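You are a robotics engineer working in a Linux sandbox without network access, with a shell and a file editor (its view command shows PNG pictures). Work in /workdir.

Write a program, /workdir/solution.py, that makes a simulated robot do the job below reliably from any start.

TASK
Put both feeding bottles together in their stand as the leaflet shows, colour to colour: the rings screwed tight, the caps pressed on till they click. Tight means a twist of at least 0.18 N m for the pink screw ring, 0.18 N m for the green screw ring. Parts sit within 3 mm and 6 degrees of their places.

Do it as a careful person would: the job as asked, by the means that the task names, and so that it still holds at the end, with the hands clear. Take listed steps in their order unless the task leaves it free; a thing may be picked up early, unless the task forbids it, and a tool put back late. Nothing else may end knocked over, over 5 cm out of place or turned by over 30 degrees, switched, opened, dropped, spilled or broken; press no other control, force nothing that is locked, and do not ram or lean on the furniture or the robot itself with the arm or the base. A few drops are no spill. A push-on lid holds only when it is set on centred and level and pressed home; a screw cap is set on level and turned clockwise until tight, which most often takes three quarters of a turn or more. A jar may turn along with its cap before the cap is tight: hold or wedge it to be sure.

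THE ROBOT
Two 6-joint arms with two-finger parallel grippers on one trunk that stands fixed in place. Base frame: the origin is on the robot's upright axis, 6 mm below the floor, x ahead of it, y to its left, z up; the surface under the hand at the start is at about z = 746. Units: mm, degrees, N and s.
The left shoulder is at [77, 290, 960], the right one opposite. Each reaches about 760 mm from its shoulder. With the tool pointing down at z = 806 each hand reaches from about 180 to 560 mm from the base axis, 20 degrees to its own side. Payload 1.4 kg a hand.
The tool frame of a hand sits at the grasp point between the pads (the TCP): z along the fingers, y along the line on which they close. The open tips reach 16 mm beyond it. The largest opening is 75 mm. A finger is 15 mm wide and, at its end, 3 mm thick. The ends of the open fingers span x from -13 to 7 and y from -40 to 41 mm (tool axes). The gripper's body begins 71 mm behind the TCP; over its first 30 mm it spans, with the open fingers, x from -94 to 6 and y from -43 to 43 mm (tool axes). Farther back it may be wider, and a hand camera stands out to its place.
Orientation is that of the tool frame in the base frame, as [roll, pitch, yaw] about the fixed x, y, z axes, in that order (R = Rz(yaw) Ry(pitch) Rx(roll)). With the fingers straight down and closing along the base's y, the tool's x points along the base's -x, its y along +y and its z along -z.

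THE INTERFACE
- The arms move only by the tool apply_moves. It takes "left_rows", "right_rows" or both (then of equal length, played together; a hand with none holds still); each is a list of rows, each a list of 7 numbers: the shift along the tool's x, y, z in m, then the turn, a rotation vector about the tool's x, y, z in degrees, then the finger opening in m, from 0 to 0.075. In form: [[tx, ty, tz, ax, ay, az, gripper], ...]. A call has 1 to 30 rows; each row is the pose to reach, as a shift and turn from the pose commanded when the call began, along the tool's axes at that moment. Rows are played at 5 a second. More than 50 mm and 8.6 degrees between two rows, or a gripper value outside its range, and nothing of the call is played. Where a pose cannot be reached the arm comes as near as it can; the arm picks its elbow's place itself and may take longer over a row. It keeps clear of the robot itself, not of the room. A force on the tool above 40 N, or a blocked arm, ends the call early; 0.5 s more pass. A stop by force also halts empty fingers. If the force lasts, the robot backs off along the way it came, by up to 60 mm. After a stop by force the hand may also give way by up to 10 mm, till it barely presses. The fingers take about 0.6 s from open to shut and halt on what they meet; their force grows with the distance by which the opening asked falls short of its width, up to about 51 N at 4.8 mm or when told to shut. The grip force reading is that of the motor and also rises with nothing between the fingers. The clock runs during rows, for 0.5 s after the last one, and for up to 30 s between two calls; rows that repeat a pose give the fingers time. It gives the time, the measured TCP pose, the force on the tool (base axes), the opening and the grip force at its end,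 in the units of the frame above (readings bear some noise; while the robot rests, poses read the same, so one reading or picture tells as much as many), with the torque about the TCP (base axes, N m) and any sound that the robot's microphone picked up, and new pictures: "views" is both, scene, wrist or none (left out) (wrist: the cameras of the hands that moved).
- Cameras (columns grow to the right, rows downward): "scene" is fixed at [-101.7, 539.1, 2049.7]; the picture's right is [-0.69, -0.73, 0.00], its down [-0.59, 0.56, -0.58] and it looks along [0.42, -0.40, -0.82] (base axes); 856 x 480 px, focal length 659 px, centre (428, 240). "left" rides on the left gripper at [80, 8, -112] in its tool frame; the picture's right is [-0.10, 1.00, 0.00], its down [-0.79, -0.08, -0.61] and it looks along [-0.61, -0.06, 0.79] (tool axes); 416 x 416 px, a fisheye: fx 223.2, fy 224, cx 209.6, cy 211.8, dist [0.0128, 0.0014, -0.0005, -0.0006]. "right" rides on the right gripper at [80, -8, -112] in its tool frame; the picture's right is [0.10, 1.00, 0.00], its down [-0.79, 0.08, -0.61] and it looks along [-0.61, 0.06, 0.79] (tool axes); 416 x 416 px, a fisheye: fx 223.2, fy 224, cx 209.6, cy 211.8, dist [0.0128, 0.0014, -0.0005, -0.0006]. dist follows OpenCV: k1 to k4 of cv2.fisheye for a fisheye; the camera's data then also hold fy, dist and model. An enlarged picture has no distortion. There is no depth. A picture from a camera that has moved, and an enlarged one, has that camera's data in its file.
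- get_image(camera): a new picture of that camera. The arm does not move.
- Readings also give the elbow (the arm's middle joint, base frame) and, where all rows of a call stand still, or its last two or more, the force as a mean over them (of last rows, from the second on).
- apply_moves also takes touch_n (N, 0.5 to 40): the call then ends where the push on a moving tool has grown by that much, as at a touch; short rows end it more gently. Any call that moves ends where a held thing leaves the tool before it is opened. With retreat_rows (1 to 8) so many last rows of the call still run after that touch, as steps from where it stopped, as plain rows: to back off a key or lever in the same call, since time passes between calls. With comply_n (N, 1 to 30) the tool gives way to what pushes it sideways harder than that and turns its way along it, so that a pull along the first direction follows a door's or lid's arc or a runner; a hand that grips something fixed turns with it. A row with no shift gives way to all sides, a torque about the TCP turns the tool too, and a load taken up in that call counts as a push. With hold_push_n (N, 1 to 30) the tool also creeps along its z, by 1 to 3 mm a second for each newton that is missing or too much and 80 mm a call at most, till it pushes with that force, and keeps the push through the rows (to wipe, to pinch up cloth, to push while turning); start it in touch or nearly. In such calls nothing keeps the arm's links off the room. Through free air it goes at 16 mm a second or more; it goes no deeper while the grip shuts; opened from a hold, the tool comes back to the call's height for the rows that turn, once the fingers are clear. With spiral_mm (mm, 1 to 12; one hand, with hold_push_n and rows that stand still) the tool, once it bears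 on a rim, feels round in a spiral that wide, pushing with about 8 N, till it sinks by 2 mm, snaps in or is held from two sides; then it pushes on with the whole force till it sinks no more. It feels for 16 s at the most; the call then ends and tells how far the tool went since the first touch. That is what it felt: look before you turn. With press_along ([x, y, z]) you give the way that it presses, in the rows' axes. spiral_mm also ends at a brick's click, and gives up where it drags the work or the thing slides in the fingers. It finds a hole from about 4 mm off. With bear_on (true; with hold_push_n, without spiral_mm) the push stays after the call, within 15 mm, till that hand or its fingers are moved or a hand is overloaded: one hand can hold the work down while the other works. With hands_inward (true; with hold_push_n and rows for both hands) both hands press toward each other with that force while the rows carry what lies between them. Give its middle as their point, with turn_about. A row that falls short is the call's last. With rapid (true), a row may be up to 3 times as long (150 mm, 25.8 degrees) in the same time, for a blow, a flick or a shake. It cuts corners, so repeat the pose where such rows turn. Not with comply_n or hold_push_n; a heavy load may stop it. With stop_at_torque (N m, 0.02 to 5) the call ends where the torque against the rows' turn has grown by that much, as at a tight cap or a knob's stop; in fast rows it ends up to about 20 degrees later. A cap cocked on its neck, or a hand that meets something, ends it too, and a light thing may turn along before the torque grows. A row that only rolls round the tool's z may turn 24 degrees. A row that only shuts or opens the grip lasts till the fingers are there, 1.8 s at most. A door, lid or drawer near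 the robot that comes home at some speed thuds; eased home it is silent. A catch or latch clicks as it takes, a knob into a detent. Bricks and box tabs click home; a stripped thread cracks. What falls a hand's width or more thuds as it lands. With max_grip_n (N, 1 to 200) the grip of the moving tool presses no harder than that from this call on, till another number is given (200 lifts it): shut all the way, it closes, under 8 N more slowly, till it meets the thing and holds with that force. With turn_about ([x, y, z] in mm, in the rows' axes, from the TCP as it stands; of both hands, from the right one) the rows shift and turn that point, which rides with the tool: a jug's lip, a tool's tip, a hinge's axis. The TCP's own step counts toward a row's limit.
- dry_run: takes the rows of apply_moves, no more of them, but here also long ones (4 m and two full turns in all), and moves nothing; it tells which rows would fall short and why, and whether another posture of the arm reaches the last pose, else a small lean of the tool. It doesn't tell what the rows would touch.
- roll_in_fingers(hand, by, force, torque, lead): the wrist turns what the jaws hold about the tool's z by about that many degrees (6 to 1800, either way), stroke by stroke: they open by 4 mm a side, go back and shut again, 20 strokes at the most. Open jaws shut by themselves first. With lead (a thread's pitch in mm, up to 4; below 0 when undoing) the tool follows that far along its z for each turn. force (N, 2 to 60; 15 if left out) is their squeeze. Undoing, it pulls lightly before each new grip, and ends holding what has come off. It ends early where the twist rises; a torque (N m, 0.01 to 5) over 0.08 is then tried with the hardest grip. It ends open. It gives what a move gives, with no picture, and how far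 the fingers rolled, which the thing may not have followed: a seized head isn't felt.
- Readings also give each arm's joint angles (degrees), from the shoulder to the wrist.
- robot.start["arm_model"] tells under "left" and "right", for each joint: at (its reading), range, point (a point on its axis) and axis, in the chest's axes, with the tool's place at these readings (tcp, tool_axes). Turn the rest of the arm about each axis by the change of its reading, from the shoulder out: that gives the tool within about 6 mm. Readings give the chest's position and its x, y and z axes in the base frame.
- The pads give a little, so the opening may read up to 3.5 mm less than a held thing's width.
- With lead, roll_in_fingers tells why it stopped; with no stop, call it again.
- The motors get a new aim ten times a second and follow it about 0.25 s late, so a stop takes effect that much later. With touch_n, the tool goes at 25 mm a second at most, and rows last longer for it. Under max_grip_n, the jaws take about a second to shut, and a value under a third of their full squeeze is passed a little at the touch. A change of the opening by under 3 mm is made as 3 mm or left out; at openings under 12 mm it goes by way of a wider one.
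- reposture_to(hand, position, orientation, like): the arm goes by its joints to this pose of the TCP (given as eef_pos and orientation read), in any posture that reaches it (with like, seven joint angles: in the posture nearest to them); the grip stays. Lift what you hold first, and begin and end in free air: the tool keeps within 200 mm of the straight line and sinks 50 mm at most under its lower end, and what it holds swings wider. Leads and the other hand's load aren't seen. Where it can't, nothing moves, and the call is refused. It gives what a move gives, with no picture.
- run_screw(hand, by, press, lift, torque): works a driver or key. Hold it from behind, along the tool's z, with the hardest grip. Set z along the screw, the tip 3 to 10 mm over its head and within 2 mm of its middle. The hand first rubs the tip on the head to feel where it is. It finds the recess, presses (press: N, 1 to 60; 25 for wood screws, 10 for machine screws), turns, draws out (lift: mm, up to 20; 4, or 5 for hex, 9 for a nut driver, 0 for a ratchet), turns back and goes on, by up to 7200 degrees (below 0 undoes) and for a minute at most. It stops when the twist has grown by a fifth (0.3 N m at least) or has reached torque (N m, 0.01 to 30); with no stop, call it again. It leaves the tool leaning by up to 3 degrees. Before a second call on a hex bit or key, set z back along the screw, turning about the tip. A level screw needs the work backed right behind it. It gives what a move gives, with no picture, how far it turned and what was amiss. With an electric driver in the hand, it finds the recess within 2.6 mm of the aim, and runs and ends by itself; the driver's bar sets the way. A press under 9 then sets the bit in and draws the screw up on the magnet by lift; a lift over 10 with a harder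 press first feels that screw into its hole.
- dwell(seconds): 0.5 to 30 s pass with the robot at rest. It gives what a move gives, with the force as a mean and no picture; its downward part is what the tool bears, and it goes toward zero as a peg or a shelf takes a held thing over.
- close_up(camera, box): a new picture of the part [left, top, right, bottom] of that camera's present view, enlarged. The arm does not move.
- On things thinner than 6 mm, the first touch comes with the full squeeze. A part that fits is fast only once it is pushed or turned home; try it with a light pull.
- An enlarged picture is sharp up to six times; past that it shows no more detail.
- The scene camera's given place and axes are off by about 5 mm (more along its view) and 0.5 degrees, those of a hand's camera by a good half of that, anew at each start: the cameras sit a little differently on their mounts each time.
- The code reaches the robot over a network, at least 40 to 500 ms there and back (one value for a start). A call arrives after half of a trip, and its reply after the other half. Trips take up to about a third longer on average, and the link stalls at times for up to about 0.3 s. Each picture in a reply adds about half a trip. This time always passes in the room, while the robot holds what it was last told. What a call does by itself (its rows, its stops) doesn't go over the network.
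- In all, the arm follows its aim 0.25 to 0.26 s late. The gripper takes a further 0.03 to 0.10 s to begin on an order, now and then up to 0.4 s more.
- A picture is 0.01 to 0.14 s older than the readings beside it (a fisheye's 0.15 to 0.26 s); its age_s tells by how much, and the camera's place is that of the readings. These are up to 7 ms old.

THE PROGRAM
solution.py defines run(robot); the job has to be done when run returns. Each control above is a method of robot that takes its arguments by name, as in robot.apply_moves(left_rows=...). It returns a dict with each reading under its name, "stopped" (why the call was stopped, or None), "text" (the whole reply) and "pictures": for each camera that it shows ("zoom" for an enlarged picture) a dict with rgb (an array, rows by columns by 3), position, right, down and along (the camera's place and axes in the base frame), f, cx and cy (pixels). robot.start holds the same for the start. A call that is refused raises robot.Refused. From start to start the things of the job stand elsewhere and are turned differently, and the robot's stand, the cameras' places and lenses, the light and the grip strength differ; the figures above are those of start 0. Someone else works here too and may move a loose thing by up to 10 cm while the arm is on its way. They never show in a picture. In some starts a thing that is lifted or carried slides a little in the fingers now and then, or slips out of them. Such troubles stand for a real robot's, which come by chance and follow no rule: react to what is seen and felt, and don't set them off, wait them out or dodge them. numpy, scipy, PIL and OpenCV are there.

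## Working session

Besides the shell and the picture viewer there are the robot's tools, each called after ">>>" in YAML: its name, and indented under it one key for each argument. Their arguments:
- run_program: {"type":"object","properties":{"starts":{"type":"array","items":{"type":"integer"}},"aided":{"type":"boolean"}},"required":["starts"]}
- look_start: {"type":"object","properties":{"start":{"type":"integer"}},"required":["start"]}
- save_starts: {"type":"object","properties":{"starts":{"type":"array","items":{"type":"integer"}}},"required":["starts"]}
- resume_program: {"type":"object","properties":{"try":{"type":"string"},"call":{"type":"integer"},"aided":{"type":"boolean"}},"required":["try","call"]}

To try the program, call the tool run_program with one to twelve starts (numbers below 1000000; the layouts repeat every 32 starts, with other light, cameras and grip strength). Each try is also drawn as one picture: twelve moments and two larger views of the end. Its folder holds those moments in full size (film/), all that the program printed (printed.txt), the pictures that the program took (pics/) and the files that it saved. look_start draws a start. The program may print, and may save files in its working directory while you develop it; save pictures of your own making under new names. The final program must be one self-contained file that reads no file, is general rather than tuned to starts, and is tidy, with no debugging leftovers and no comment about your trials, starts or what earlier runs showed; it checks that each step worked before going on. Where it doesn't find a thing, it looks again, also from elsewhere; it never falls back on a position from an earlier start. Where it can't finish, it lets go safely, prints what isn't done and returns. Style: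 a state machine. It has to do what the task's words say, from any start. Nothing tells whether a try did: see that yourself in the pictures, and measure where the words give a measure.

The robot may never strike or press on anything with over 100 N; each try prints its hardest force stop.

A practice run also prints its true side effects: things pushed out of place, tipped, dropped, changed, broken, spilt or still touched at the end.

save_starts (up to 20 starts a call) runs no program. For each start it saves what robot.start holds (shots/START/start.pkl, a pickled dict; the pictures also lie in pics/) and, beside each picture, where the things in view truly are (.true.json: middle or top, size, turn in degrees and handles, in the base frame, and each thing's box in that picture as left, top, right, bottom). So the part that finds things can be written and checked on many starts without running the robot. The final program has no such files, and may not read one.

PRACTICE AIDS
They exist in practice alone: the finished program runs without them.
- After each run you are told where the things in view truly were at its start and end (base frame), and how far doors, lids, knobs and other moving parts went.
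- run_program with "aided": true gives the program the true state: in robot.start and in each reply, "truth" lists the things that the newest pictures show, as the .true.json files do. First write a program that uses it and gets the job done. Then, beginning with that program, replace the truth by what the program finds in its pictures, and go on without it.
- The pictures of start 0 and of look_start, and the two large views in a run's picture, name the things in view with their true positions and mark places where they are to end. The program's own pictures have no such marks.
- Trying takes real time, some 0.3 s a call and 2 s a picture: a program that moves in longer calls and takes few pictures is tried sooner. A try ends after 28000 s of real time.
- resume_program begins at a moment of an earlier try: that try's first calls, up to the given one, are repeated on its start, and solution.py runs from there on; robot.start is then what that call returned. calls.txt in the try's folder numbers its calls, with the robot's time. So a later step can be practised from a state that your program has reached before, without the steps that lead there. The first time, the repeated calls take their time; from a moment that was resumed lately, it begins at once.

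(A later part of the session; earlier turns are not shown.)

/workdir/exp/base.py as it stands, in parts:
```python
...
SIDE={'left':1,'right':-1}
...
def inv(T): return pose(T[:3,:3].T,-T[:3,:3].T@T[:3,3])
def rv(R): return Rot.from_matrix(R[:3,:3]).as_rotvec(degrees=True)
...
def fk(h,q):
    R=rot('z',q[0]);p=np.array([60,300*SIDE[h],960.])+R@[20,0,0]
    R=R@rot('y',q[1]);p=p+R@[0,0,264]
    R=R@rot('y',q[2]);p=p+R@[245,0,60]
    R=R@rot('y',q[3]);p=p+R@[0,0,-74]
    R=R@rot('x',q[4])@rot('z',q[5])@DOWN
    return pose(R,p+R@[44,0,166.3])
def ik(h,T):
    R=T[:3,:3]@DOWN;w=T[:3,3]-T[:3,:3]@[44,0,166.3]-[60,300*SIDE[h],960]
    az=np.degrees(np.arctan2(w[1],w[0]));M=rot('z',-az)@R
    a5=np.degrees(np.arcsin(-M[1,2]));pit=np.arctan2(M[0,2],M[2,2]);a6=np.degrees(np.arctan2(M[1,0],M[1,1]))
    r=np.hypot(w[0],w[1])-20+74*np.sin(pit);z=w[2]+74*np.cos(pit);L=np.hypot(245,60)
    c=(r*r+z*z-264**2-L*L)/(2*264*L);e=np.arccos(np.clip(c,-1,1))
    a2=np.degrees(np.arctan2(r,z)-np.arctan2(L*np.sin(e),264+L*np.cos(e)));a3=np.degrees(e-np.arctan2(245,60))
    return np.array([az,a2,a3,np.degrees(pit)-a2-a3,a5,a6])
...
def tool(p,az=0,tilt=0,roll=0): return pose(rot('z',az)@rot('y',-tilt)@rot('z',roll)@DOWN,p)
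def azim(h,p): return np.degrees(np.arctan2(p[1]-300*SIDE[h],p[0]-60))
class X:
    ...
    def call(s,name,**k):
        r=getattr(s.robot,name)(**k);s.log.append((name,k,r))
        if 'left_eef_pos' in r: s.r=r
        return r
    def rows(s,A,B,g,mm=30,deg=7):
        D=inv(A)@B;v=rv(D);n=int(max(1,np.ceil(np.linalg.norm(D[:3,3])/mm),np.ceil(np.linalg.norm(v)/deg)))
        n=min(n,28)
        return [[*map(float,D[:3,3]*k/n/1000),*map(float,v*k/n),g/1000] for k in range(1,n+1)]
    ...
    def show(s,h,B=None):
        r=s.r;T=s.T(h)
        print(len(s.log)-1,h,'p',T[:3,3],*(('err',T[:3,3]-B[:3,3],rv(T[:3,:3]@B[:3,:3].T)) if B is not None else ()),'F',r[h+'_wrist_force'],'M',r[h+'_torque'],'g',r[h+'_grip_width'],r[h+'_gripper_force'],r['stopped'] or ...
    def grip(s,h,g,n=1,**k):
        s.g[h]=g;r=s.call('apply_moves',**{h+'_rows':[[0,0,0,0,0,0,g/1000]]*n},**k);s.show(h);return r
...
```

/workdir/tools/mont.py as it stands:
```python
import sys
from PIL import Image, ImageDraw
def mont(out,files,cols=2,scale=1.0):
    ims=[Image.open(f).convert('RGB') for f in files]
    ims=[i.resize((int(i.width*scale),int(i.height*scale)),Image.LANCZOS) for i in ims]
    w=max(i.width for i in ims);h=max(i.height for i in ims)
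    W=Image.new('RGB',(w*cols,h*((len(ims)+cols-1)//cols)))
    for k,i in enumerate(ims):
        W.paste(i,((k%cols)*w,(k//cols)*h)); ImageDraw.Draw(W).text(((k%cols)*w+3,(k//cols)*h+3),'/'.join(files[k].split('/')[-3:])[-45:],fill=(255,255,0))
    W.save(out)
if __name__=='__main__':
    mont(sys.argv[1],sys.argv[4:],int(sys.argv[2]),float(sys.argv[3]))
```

View /workdir/view/a.png

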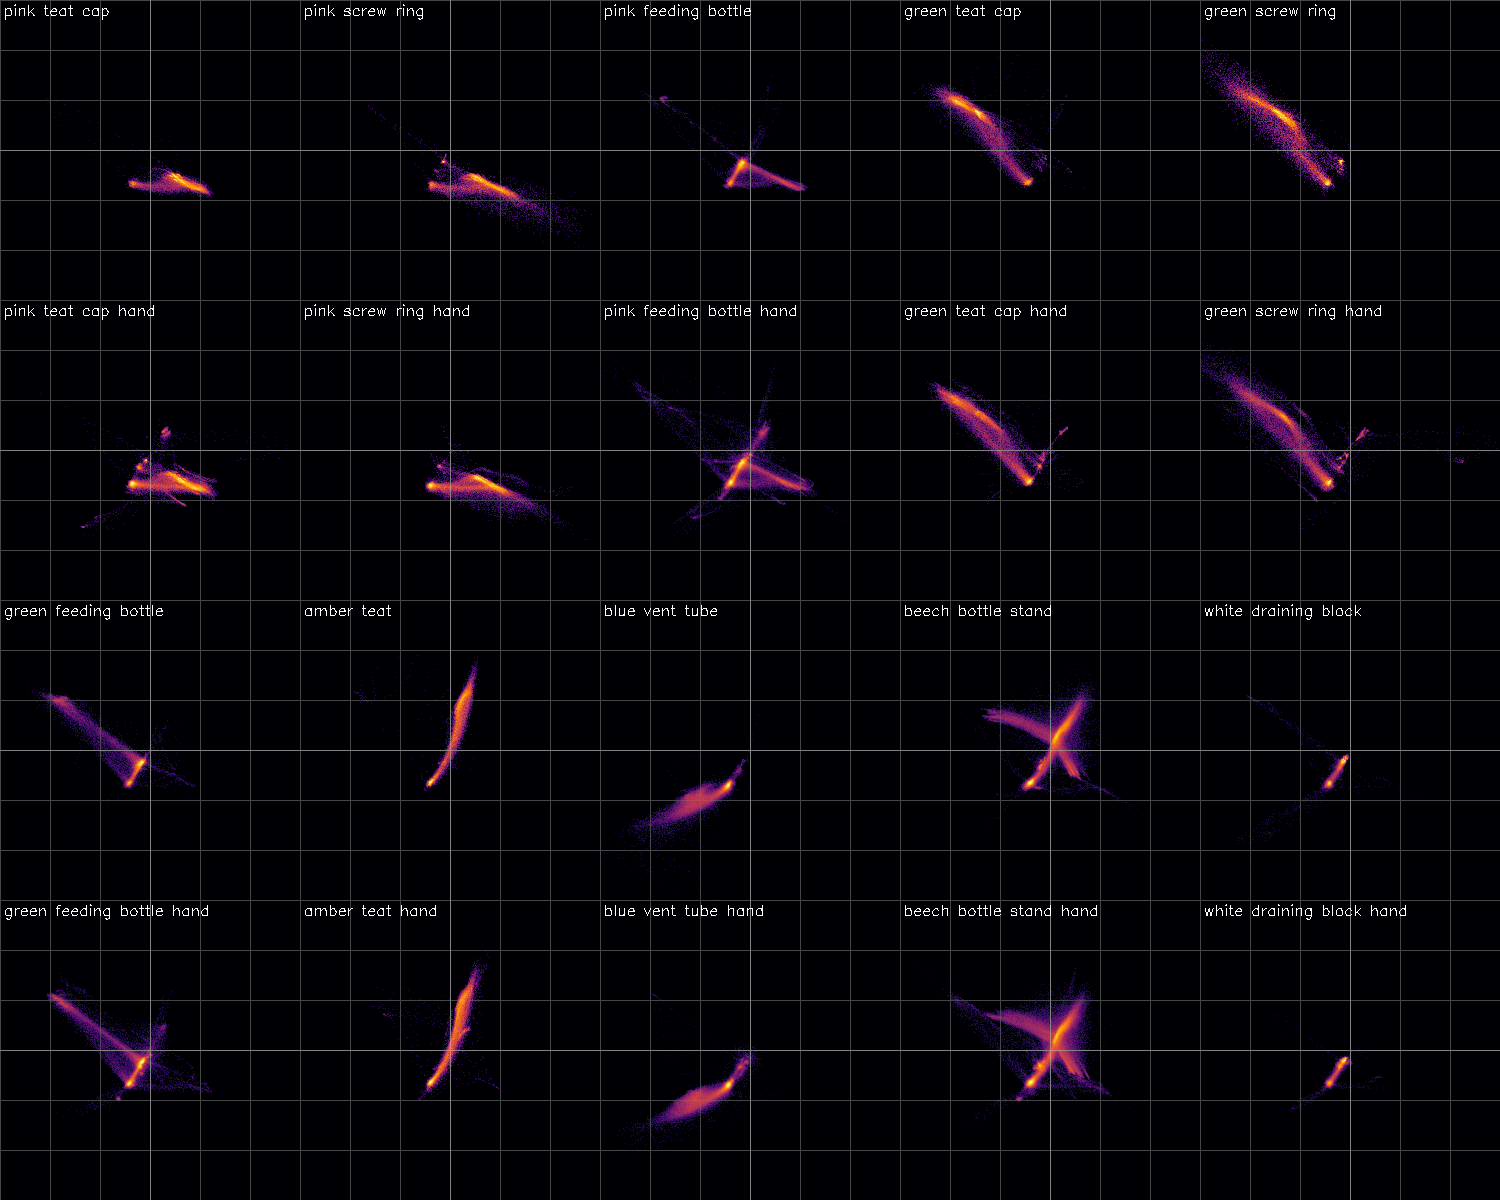

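```bash
cd /workdir; cat >> exp/base.py <<'E'
def things(r):
    tr=r['truth'];return tr['things'] if isinstance(tr,dict) else tr
LO=np.array([-140,-85,-70,-175,-85,-115]);HI=np.array([140,115,80,-5,85,115])
def ok(h,T):
    q=ik(h,T);return np.all(q>LO)&np.all(q<HI)&(np.linalg.norm(fk(h,q)-T)<.1)
def jgo(x,h,B,hold=2,quiet=True,**k):
    qa,qb=ik(h,x.cmd[h]),ik(h,B);D=inv(x.cmd[h])@B
    n=int(min(27,max(2,np.linalg.norm(D[:3,3])/25,np.linalg.norm(rv(D))/5.5,abs(qb-qa).max()/5.5)+1));rows=[]
    for i in range(1,n+1):
        D=inv(x.cmd[h])@fk(h,qa+(qb-qa)*i/n);rows.append([*map(float,D[:3,3]/1000),*map(float,rv(D)),x.g[h]/1000])
    r=x.call('apply_moves',**{h+'_rows':rows+rows[-1:]*hold},**k);x.cmd[h]=B
    if not quiet or r['stopped'] or 'out of reach' in r['text']: x.show(h,B)
    return r
def pix(c,P):
    d=np.array([c['right'],c['down'],c['along']])@(np.array(P)-c['position'])
    if 'dist' in c:
        r=np.hypot(*d[:2]);return d[:2]/r*np.arctan2(r,d[2])*c['f']+[c['cx'],c['cy']],np.linalg.norm(d)
    return d[:2]/d[2]*c['f']+[c['cx'],c['cy']],d[2]
def zoom(x,cam,c,P,mm):
    u,d=pix(c,P);m=mm/d*c['f'];H,W=c['rgb'].shape[:2]
    b=[int(max(u[0]-m,0)),int(max(u[1]-m,0)),int(min(u[0]+m,W)),int(min(u[1]+m,H))]
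    if b[2]-b[0]<8 or b[3]-b[1]<8: return None
    r=x.call('close_up',camera=cam,box=b);cv2.imwrite(f"z{len(x.log)-1:03d}_{cam}.png",r['pictures']['zoom']['rgb'][...,::-1]);return r
E
cat > exp/e3.py <<'E'
def main(x):
    rng=np.random.default_rng(1);tr=things(x.r);sc=x.r['pictures']['scene']
    for h in SIDE:
        p=[250,SIDE[h]*480,980];jgo(x,h,tool(p,azim(h,p),0))
    for h in SIDE:
        n=0
        while n<22:
            p=np.array([rng.uniform(280,520),SIDE[h]*rng.uniform(-80,330),rng.uniform(910,1020)])
            T=tool(p,azim(h,p)+rng.uniform(-40,40),rng.uniform(-15,35),rng.uniform(-70,70)*(n%2))
            if not ok(h,T) or (T@[80,0,-112,1])[2]<930: continue
            try: r=jgo(x,h,T,hold=3,views='wrist')
            except x.robot.Refused: continue
            n+=1
            c=r['pictures'][h]
            t=min([t for t in tr if 'leaf' not in t['name'] and 'block' not in t['name']],key=lambda t:np.linalg.norm(pix(c,t['centre'])[0]-[210,150]))
            zoom(x,h,c,t['centre'],max(t['size'])/2+45)
        T=tool([380,SIDE[h]*120,950],-30*SIDE[h],10);q=ik(h,T)
        for j in range(6):
            for s in (1,-1):
                jgo(x,h,fk(h,q+s*6*np.eye(6)[j]),hold=0);jgo(x,h,T,hold=3,views='wrist')
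        p=[330,SIDE[h]*380,940];jgo(x,h,tool(p,azim(h,p),0))
        for g in (75,40,0,75):
            x.grip(h,g,3);r=x.call('close_up',camera=h,box=[130,120,290,280]);x.call('get_image',camera=h)
        p=[250,SIDE[h]*480,980];jgo(x,h,tool(p,azim(h,p),0))
E
cat exp/base.py exp/e3.py > solution.py
```

```text
(no output)
```

>>> run_program:
  starts: [4,15,12,7]
  aided: true

```text
start 4: the program ran to its end; ended at 320 s after 166 calls; force stops 0; side effects: none; picture: runs/007_start4/film.png
truly, at the start (base frame, mm): beech bottle stand middle [553.0, -49.0, 768.0], turned -93.0 degrees; pink feeding bottle middle [326.0, 3.0, 813.0], turned -142.0 degrees; blue vent tube middle [367.0, 361.0, 762.0], turned -149.0 degrees; amber teat middle [459.0, 90.0, 770.0], turned -152.0 degrees; green feeding bottle middle [471.0, 192.0, 813.0], turned 109.0 degrees; blue vent tube middle [587.0, 132.0, 762.0], turned -67.0 degrees; amber teat middle [635.0, 291.0, 770.0], turned 156.0 degrees; pink screw ring middle [347.0, 161.0, 762.0], turned -128.0 degrees; pink teat cap middle [375.0, -164.0, 775.0], turned 167.0 degrees; green screw ring middle [620.0, -217.0, 762.0], turned 25.0 degrees; green teat cap middle [477.0, -273.0, 775.0], turned 177.0 degrees; white draining block middle [543.0, 357.0, 768.0], turned -92.0 degrees
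truly, at the end (base frame, mm): beech bottle stand middle [553.0, -49.0, 768.0], turned -93.0 degrees; pink feeding bottle middle [326.0, 3.0, 813.0], turned -142.0 degrees; blue vent tube middle [367.0, 361.0, 762.0], turned -149.0 degrees; amber teat middle [459.0, 90.0, 770.0], turned -152.0 degrees; green feeding bottle middle [471.0, 192.0, 813.0], turned 109.0 degrees; blue vent tube middle [587.0, 132.0, 762.0], turned -67.0 degrees; amber teat middle [635.0, 291.0, 770.0], turned 156.0 degrees; pink screw ring middle [347.0, 161.0, 762.0], turned -128.0 degrees; pink teat cap middle [375.0, -164.0, 775.0], turned 167.0 degrees; green screw ring middle [620.0, -217.0, 762.0], turned 25.0 degrees; green teat cap middle [477.0, -273.0, 775.0], turned 177.0 degrees; white draining block middle [543.0, 357.0, 768.0], turned -92.0 degrees
72 left p [339.9 380.4 935.3] F [8.2, 1.9, 0.4] M [-0.01, -0.13, 0.01] g 75.0 0.2  
75 left p [339.9 380.3 935.8] F [7.1, 2.1, 1.0] M [-0.02, -0.14, -0.04] g 40.0 0.1  
78 left p [339.3 380.1 935.6] F [7.5, 2.3, 1.5] M [-0.02, -0.16, -0.06] g 0.0 44.7  
81 left p [338.9 380.  935.7] F [6.7, 1.3, -0.4] M [-0.02, -0.14, -0.06] g 74.8 0.1  
154 right p [ 334.  -384.7  934.4] F [6.5, -1.5, -0.3] M [-0.12, -0.04, 0.05] g 75.0 0.0  
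157 right p [ 333.2 -384.3  934.6] F [4.3, -1.6, -0.2] M [-0.08, -0.05, 0.09] g 40.0 0.0  
160 right p [ 333.4 -384.2  934.7] F [6.9, -1.5, -0.6] M [-0.04, -0.03, 0.07] g 0.0 44.4  
163 right p [ 333.4 -384.1  934.7] F [7.0, -2.5, 1.2] M [-0.08, -0.01, 0.08] g 74.5 0.1

start 15: the program ran to its end; ended at 266 s after 166 calls; force stops 0; side effects: none; picture: runs/007_start15/film.png
truly, at the start (base frame, mm): beech bottle stand middle [436.0, 1.0, 757.0], turned -83.0 degrees; pink feeding bottle middle [604.0, -166.0, 802.0], turned 75.0 degrees; blue vent tube middle [395.0, 283.0, 751.0], turned -159.0 degrees; amber teat middle [337.0, -11.0, 759.0], turned -175.0 degrees; green feeding bottle middle [572.0, 196.0, 802.0], turned 8.0 degrees; blue vent tube middle [370.0, 179.0, 751.0], turned -95.0 degrees; amber teat middle [533.0, 104.0, 759.0], turned -77.0 degrees; pink screw ring middle [277.0, 318.0, 751.0], turned 145.0 degrees; pink teat cap middle [518.0, -268.0, 764.0], turned 85.0 degrees; green screw ring middle [449.0, -185.0, 751.0], turned -64.0 degrees; green teat cap middle [562.0, -20.0, 764.0], turned 132.0 degrees; white draining block middle [504.0, 311.0, 757.0], turned -86.0 degrees
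truly, at the end (base frame, mm): beech bottle stand middle [436.0, 1.0, 757.0], turned -83.0 degrees; pink feeding bottle middle [604.0, -166.0, 802.0], turned 75.0 degrees; blue vent tube middle [395.0, 283.0, 751.0], turned -159.0 degrees; amber teat middle [337.0, -11.0, 759.0], turned -175.0 degrees; green feeding bottle middle [572.0, 196.0, 802.0], turned 8.0 degrees; blue vent tube middle [370.0, 179.0, 751.0], turned -95.0 degrees; amber teat middle [533.0, 104.0, 759.0], turned -77.0 degrees; pink screw ring middle [277.0, 318.0, 751.0], turned 145.0 degrees; pink teat cap middle [518.0, -268.0, 764.0], turned 85.0 degrees; green screw ring middle [449.0, -185.0, 751.0], turned -64.0 degrees; green teat cap middle [562.0, -20.0, 764.0], turned 132.0 degrees; white draining block middle [504.0, 311.0, 757.0], turned -86.0 degrees
72 left p [338.4 381.5 935.9] F [7.8, 2.6, 0.7] M [-0.01, -0.12, -0.06] g 75.0 0.0  
75 left p [338.2 381.4 935.9] F [7.1, 0.9, 0.5] M [0.03, -0.13, -0.05] g 40.0 0.0  
78 left p [337.1 381.  935.2] F [6.5, 2.2, 0.8] M [-0.02, -0.07, -0.09] g 0.0 41.5  
81 left p [338.1 380.7 934.7] F [1.6, 0.2, 0.4] M [0.0, 0.01, 0.02] g 75.0 0.1  
154 right p [ 335.8 -384.8  935.6] F [6.7, -2.1, 1.2] M [-0.13, -0.07, 0.05] g 75.0 0.0  
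157 right p [ 335.8 -384.9  935.7] F [7.7, -1.3, 1.4] M [-0.12, -0.07, 0.07] g 40.0 0.0  
160 right p [ 335.7 -384.8  935.5] F [7.5, -1.5, 1.3] M [-0.12, -0.08, 0.05] g 0.0 41.6  
163 right p [ 335.6 -384.9  935.5] F [7.2, -1.6, 0.9] M [-0.11, -0.05, 0.03] g 75.0 0.1

start 12: the program ran to its end; ended at 325 s after 166 calls; force stops 0; side effects: none; picture: runs/007_start12/film.png
truly, at the start (base frame, mm): beech bottle stand middle [476.0, -7.0, 749.0], turned -95.0 degrees; pink feeding bottle middle [496.0, -167.0, 794.0], turned -94.0 degrees; blue vent tube middle [721.0, 301.0, 743.0], turned -53.0 degrees; amber teat middle [283.0, -130.0, 751.0], turned 81.0 degrees; green feeding bottle middle [315.0, 57.0, 794.0], turned 69.0 degrees; blue vent tube middle [396.0, 287.0, 743.0], turned 41.0 degrees; amber teat middle [409.0, 186.0, 751.0], turned 64.0 degrees; pink screw ring middle [576.0, 141.0, 743.0], turned -109.0 degrees; pink teat cap middle [601.0, -177.0, 756.0], turned -81.0 degrees; green screw ring middle [629.0, -48.0, 743.0], turned 52.0 degrees; green teat cap middle [559.0, -303.0, 756.0], turned 49.0 degrees; white draining block middle [556.0, 306.0, 749.0], turned -92.0 degrees
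truly, at the end (base frame, mm): beech bottle stand middle [476.0, -7.0, 749.0], turned -95.0 degrees; pink feeding bottle middle [496.0, -167.0, 794.0], turned -94.0 degrees; blue vent tube middle [721.0, 301.0, 743.0], turned -53.0 degrees; amber teat middle [283.0, -130.0, 751.0], turned 81.0 degrees; green feeding bottle middle [315.0, 57.0, 794.0], turned 69.0 degrees; blue vent tube middle [396.0, 287.0, 743.0], turned 41.0 degrees; amber teat middle [409.0, 186.0, 751.0], turned 64.0 degrees; pink screw ring middle [576.0, 141.0, 743.0], turned -109.0 degrees; pink teat cap middle [601.0, -177.0, 756.0], turned -81.0 degrees; green screw ring middle [629.0, -48.0, 743.0], turned 52.0 degrees; green teat cap middle [559.0, -303.0, 756.0], turned 49.0 degrees; white draining block middle [556.0, 306.0, 749.0], turned -92.0 degrees
72 left p [338.9 379.5 936.9] F [7.7, 1.6, 0.0] M [-0.03, -0.14, -0.07] g 75.0 0.0  
75 left p [338.7 379.3 937. ] F [7.8, 1.8, 0.3] M [-0.06, -0.15, -0.1] g 40.0 0.1  
78 left p [337.7 378.8 936.4] F [7.7, 1.6, 1.3] M [-0.04, -0.13, -0.07] g 0.0 38.2  
81 left p [337.6 378.8 936.7] F [6.5, 0.9, 0.7] M [-0.05, -0.14, -0.02] g 75.0 0.0  
154 right p [ 337.5 -385.   935.4] F [8.2, -1.7, 0.2] M [-0.14, -0.12, 0.01] g 75.0 0.0  
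157 right p [ 337.2 -384.8  935.7] F [7.7, -1.9, 1.2] M [-0.12, -0.08, 0.03] g 40.0 0.0  
160 right p [ 337.2 -384.9  935.6] F [7.2, -2.5, 1.4] M [-0.12, -0.08, 0.03] g 0.0 38.8  
163 right p [ 338.4 -384.9  935. ] F [1.0, -0.2, 1.4] M [0.03, -0.01, -0.01] g 74.7 0.0

start 7: the program ran to its end; ended at 305 s after 166 calls; force stops 0; side effects: none; picture: runs/007_start7/film.png
truly, at the start (base frame, mm): beech bottle stand middle [453.0, 24.0, 758.0], turned 111.0 degrees; pink feeding bottle middle [439.0, -378.0, 803.0], turned -124.0 degrees; blue vent tube middle [556.0, 202.0, 752.0], turned 1.0 degrees; amber teat middle [514.0, -185.0, 760.0], turned 10.0 degrees; green feeding bottle middle [378.0, 303.0, 803.0], turned 113.0 degrees; blue vent tube middle [359.0, 191.0, 752.0], turned 47.0 degrees; amber teat middle [575.0, 48.0, 760.0], turned -119.0 degrees; pink screw ring middle [423.0, 421.0, 752.0], turned 122.0 degrees; pink teat cap middle [433.0, -132.0, 765.0], turned -169.0 degrees; green screw ring middle [632.0, -15.0, 752.0], turned -61.0 degrees; green teat cap middle [597.0, -375.0, 765.0], turned 131.0 degrees; white draining block middle [525.0, 328.0, 758.0], turned -77.0 degrees
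truly, at the end (base frame, mm): beech bottle stand middle [453.0, 24.0, 758.0], turned 111.0 degrees; pink feeding bottle middle [439.0, -378.0, 803.0], turned -124.0 degrees; blue vent tube middle [556.0, 202.0, 752.0], turned 1.0 degrees; amber teat middle [514.0, -185.0, 760.0], turned 10.0 degrees; green feeding bottle middle [378.0, 303.0, 803.0], turned 113.0 degrees; blue vent tube middle [359.0, 191.0, 752.0], turned 47.0 degrees; amber teat middle [575.0, 48.0, 760.0], turned -119.0 degrees; pink screw ring middle [423.0, 421.0, 752.0], turned 122.0 degrees; pink teat cap middle [433.0, -132.0, 765.0], turned -169.0 degrees; green screw ring middle [632.0, -15.0, 752.0], turned -61.0 degrees; green teat cap middle [597.0, -375.0, 765.0], turned 131.0 degrees; white draining block middle [525.0, 328.0, 758.0], turned -77.0 degrees
72 left p [337.5 381.1 933.6] F [6.8, 0.7, -0.5] M [-0.01, -0.19, -0.07] g 75.0 0.0  
75 left p [337.2 381.1 933.6] F [5.9, 0.4, -0.3] M [0.02, -0.15, -0.09] g 40.0 0.1  
78 left p [337.1 381.  933.5] F [6.5, 1.3, -0.1] M [0.05, -0.17, -0.07] g 0.0 44.6  
81 left p [336.4 380.7 933.6] F [4.9, 0.4, 0.0] M [-0.02, -0.16, -0.09] g 75.0 0.0  
154 right p [ 334.  -383.9  933.7] F [6.6, -2.2, -0.1] M [-0.12, -0.07, 0.09] g 75.0 0.1  
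157 right p [ 333.1 -383.8  934.1] F [6.4, -1.3, -0.1] M [-0.16, -0.07, 0.08] g 40.0 0.0  
160 right p [ 333.  -383.7  934. ] F [4.2, -0.8, 0.2] M [-0.15, -0.02, 0.07] g 0.0 44.7  
163 right p [ 332.9 -383.6  934. ] F [4.3, -1.6, -1.0] M [-0.12, -0.04, 0.09] g 75.0 0.0
```

```bash
cd /workdir; du -sh runs/*; df -h . | tail -1
```

```text
20M	runs/003_start4
17M	runs/004_start4
8.6M	runs/005_start15
7.7M	runs/005_start26
7.6M	runs/005_start30
35M	runs/006_start26
36M	runs/006_start30
114M	runs/007_start12
111M	runs/007_start15
109M	runs/007_start4
109M	runs/007_start7
/dev/vda        252G  2.1G   80G   3% /
```

```bash
cd /workdir; rm -f view/a.png; cat > /tmp/t.py <<'E'
import pickle,numpy as np,cv2
np.set_printoptions(precision=2,suppress=True,linewidth=200)
for s in (4,7,12,15):
    log=pickle.load(open(f'runs/007_start{s}/log.pkl','rb'));S={}
    for n,k,r in log[1:]:
        for c,p in r.get('pictures',{}).items():
            im=cv2.GaussianBlur(p['rgb'].astype(np.float32),(0,0),.7)+6;L=np.log(im);uv=np.dstack([L[...,0]-L[...,1],L[...,2]-L[...,1]])
            m=(uv[...,0]<-.02)&(uv[...,1]>.2)&(uv[...,1]<.6)&(im[...,1]>40)
            t=np.median(uv[m],0)
            for _ in range(8): kk=(np.linalg.norm(uv-t,axis=2)<.07)&(im[...,1]>30);t=np.median(uv[kk],0)
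            g=np.median(uv[370:410,180:240].reshape(-1,2),0)
            S.setdefault(k.get('camera','')+c,[]).append([*t,np.median(im[kk][:,1]),*g,np.median(im[370:410,180:240,1])])
    for k,v in S.items():
        if len(v)>5:print(s,k,np.median(v,0),np.std(v,0))
E
python3 /tmp/t.py; python3 tools/mont.py view/a.png 6 0.75 $(ls runs/007_start15/z*png | head -12) $(ls runs/007_start7/z*png | tail -12)
```

```text
4 left [-0.16  0.28 79.06 -0.07  0.11 62.19] [ 0.    0.01  8.61  0.    0.   10.95]
4 leftzoom [-0.16  0.27 91.3  -0.15  0.26 95.13] [ 0.01  0.01  4.26  0.09  0.12 22.76]
4 right [-0.16  0.27 86.57 -0.08  0.12 79.2 ] [ 0.    0.01  6.65  0.    0.   12.32]
4 rightzoom [-0.15  0.27 87.04 -0.16  0.27 89.02] [ 0.01  0.01  7.21  0.07  0.07 17.29]
7 left [-0.18  0.26 85.52 -0.06  0.08 76.41] [ 0.01  0.01  8.27  0.    0.   13.27]
7 leftzoom [ -0.17   0.24 111.03  -0.16   0.22 115.99] [ 0.01  0.01  5.71  0.21  0.22 12.69]
7 right [-0.19  0.26 96.85 -0.09  0.09 84.4 ] [ 0.    0.    7.92  0.    0.   13.48]
7 rightzoom [ -0.18   0.25 117.79  -0.18   0.23 119.71] [ 0.01  0.01  8.29  0.04  0.06 21.8 ]
12 left [-0.16  0.25 86.18 -0.05  0.08 52.28] [ 0.01  0.01  9.55  0.    0.   15.03]
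12 leftzoom [ -0.15   0.24 104.47  -0.15   0.24 107.36] [ 0.01  0.01  4.94  0.07  0.12 38.82]
12 right [ -0.15   0.23 120.6   -0.06   0.07  99.97] [ 0.    0.    5.96  0.    0.   11.64]
12 rightzoom [ -0.15   0.23 130.93  -0.15   0.23 132.99] [ 0.01  0.01  7.11  0.08  0.13 32.66]
15 left [-0.16  0.21 87.33 -0.05  0.03 65.49] [ 0.    0.01  9.56  0.01  0.01 14.08]
15 leftzoom [ -0.16   0.2  110.26  -0.15   0.2  112.22] [ 0.01  0.01  5.86  0.13  0.12 58.82]
15 right [ -0.15   0.23 125.49  -0.05   0.07 104.41] [ 0.    0.    9.53  0.    0.   17.33]
15 rightzoom [ -0.14   0.22 125.17  -0.13   0.21 125.12] [ 0.01  0.    9.6   0.07  0.14 41.57]
```

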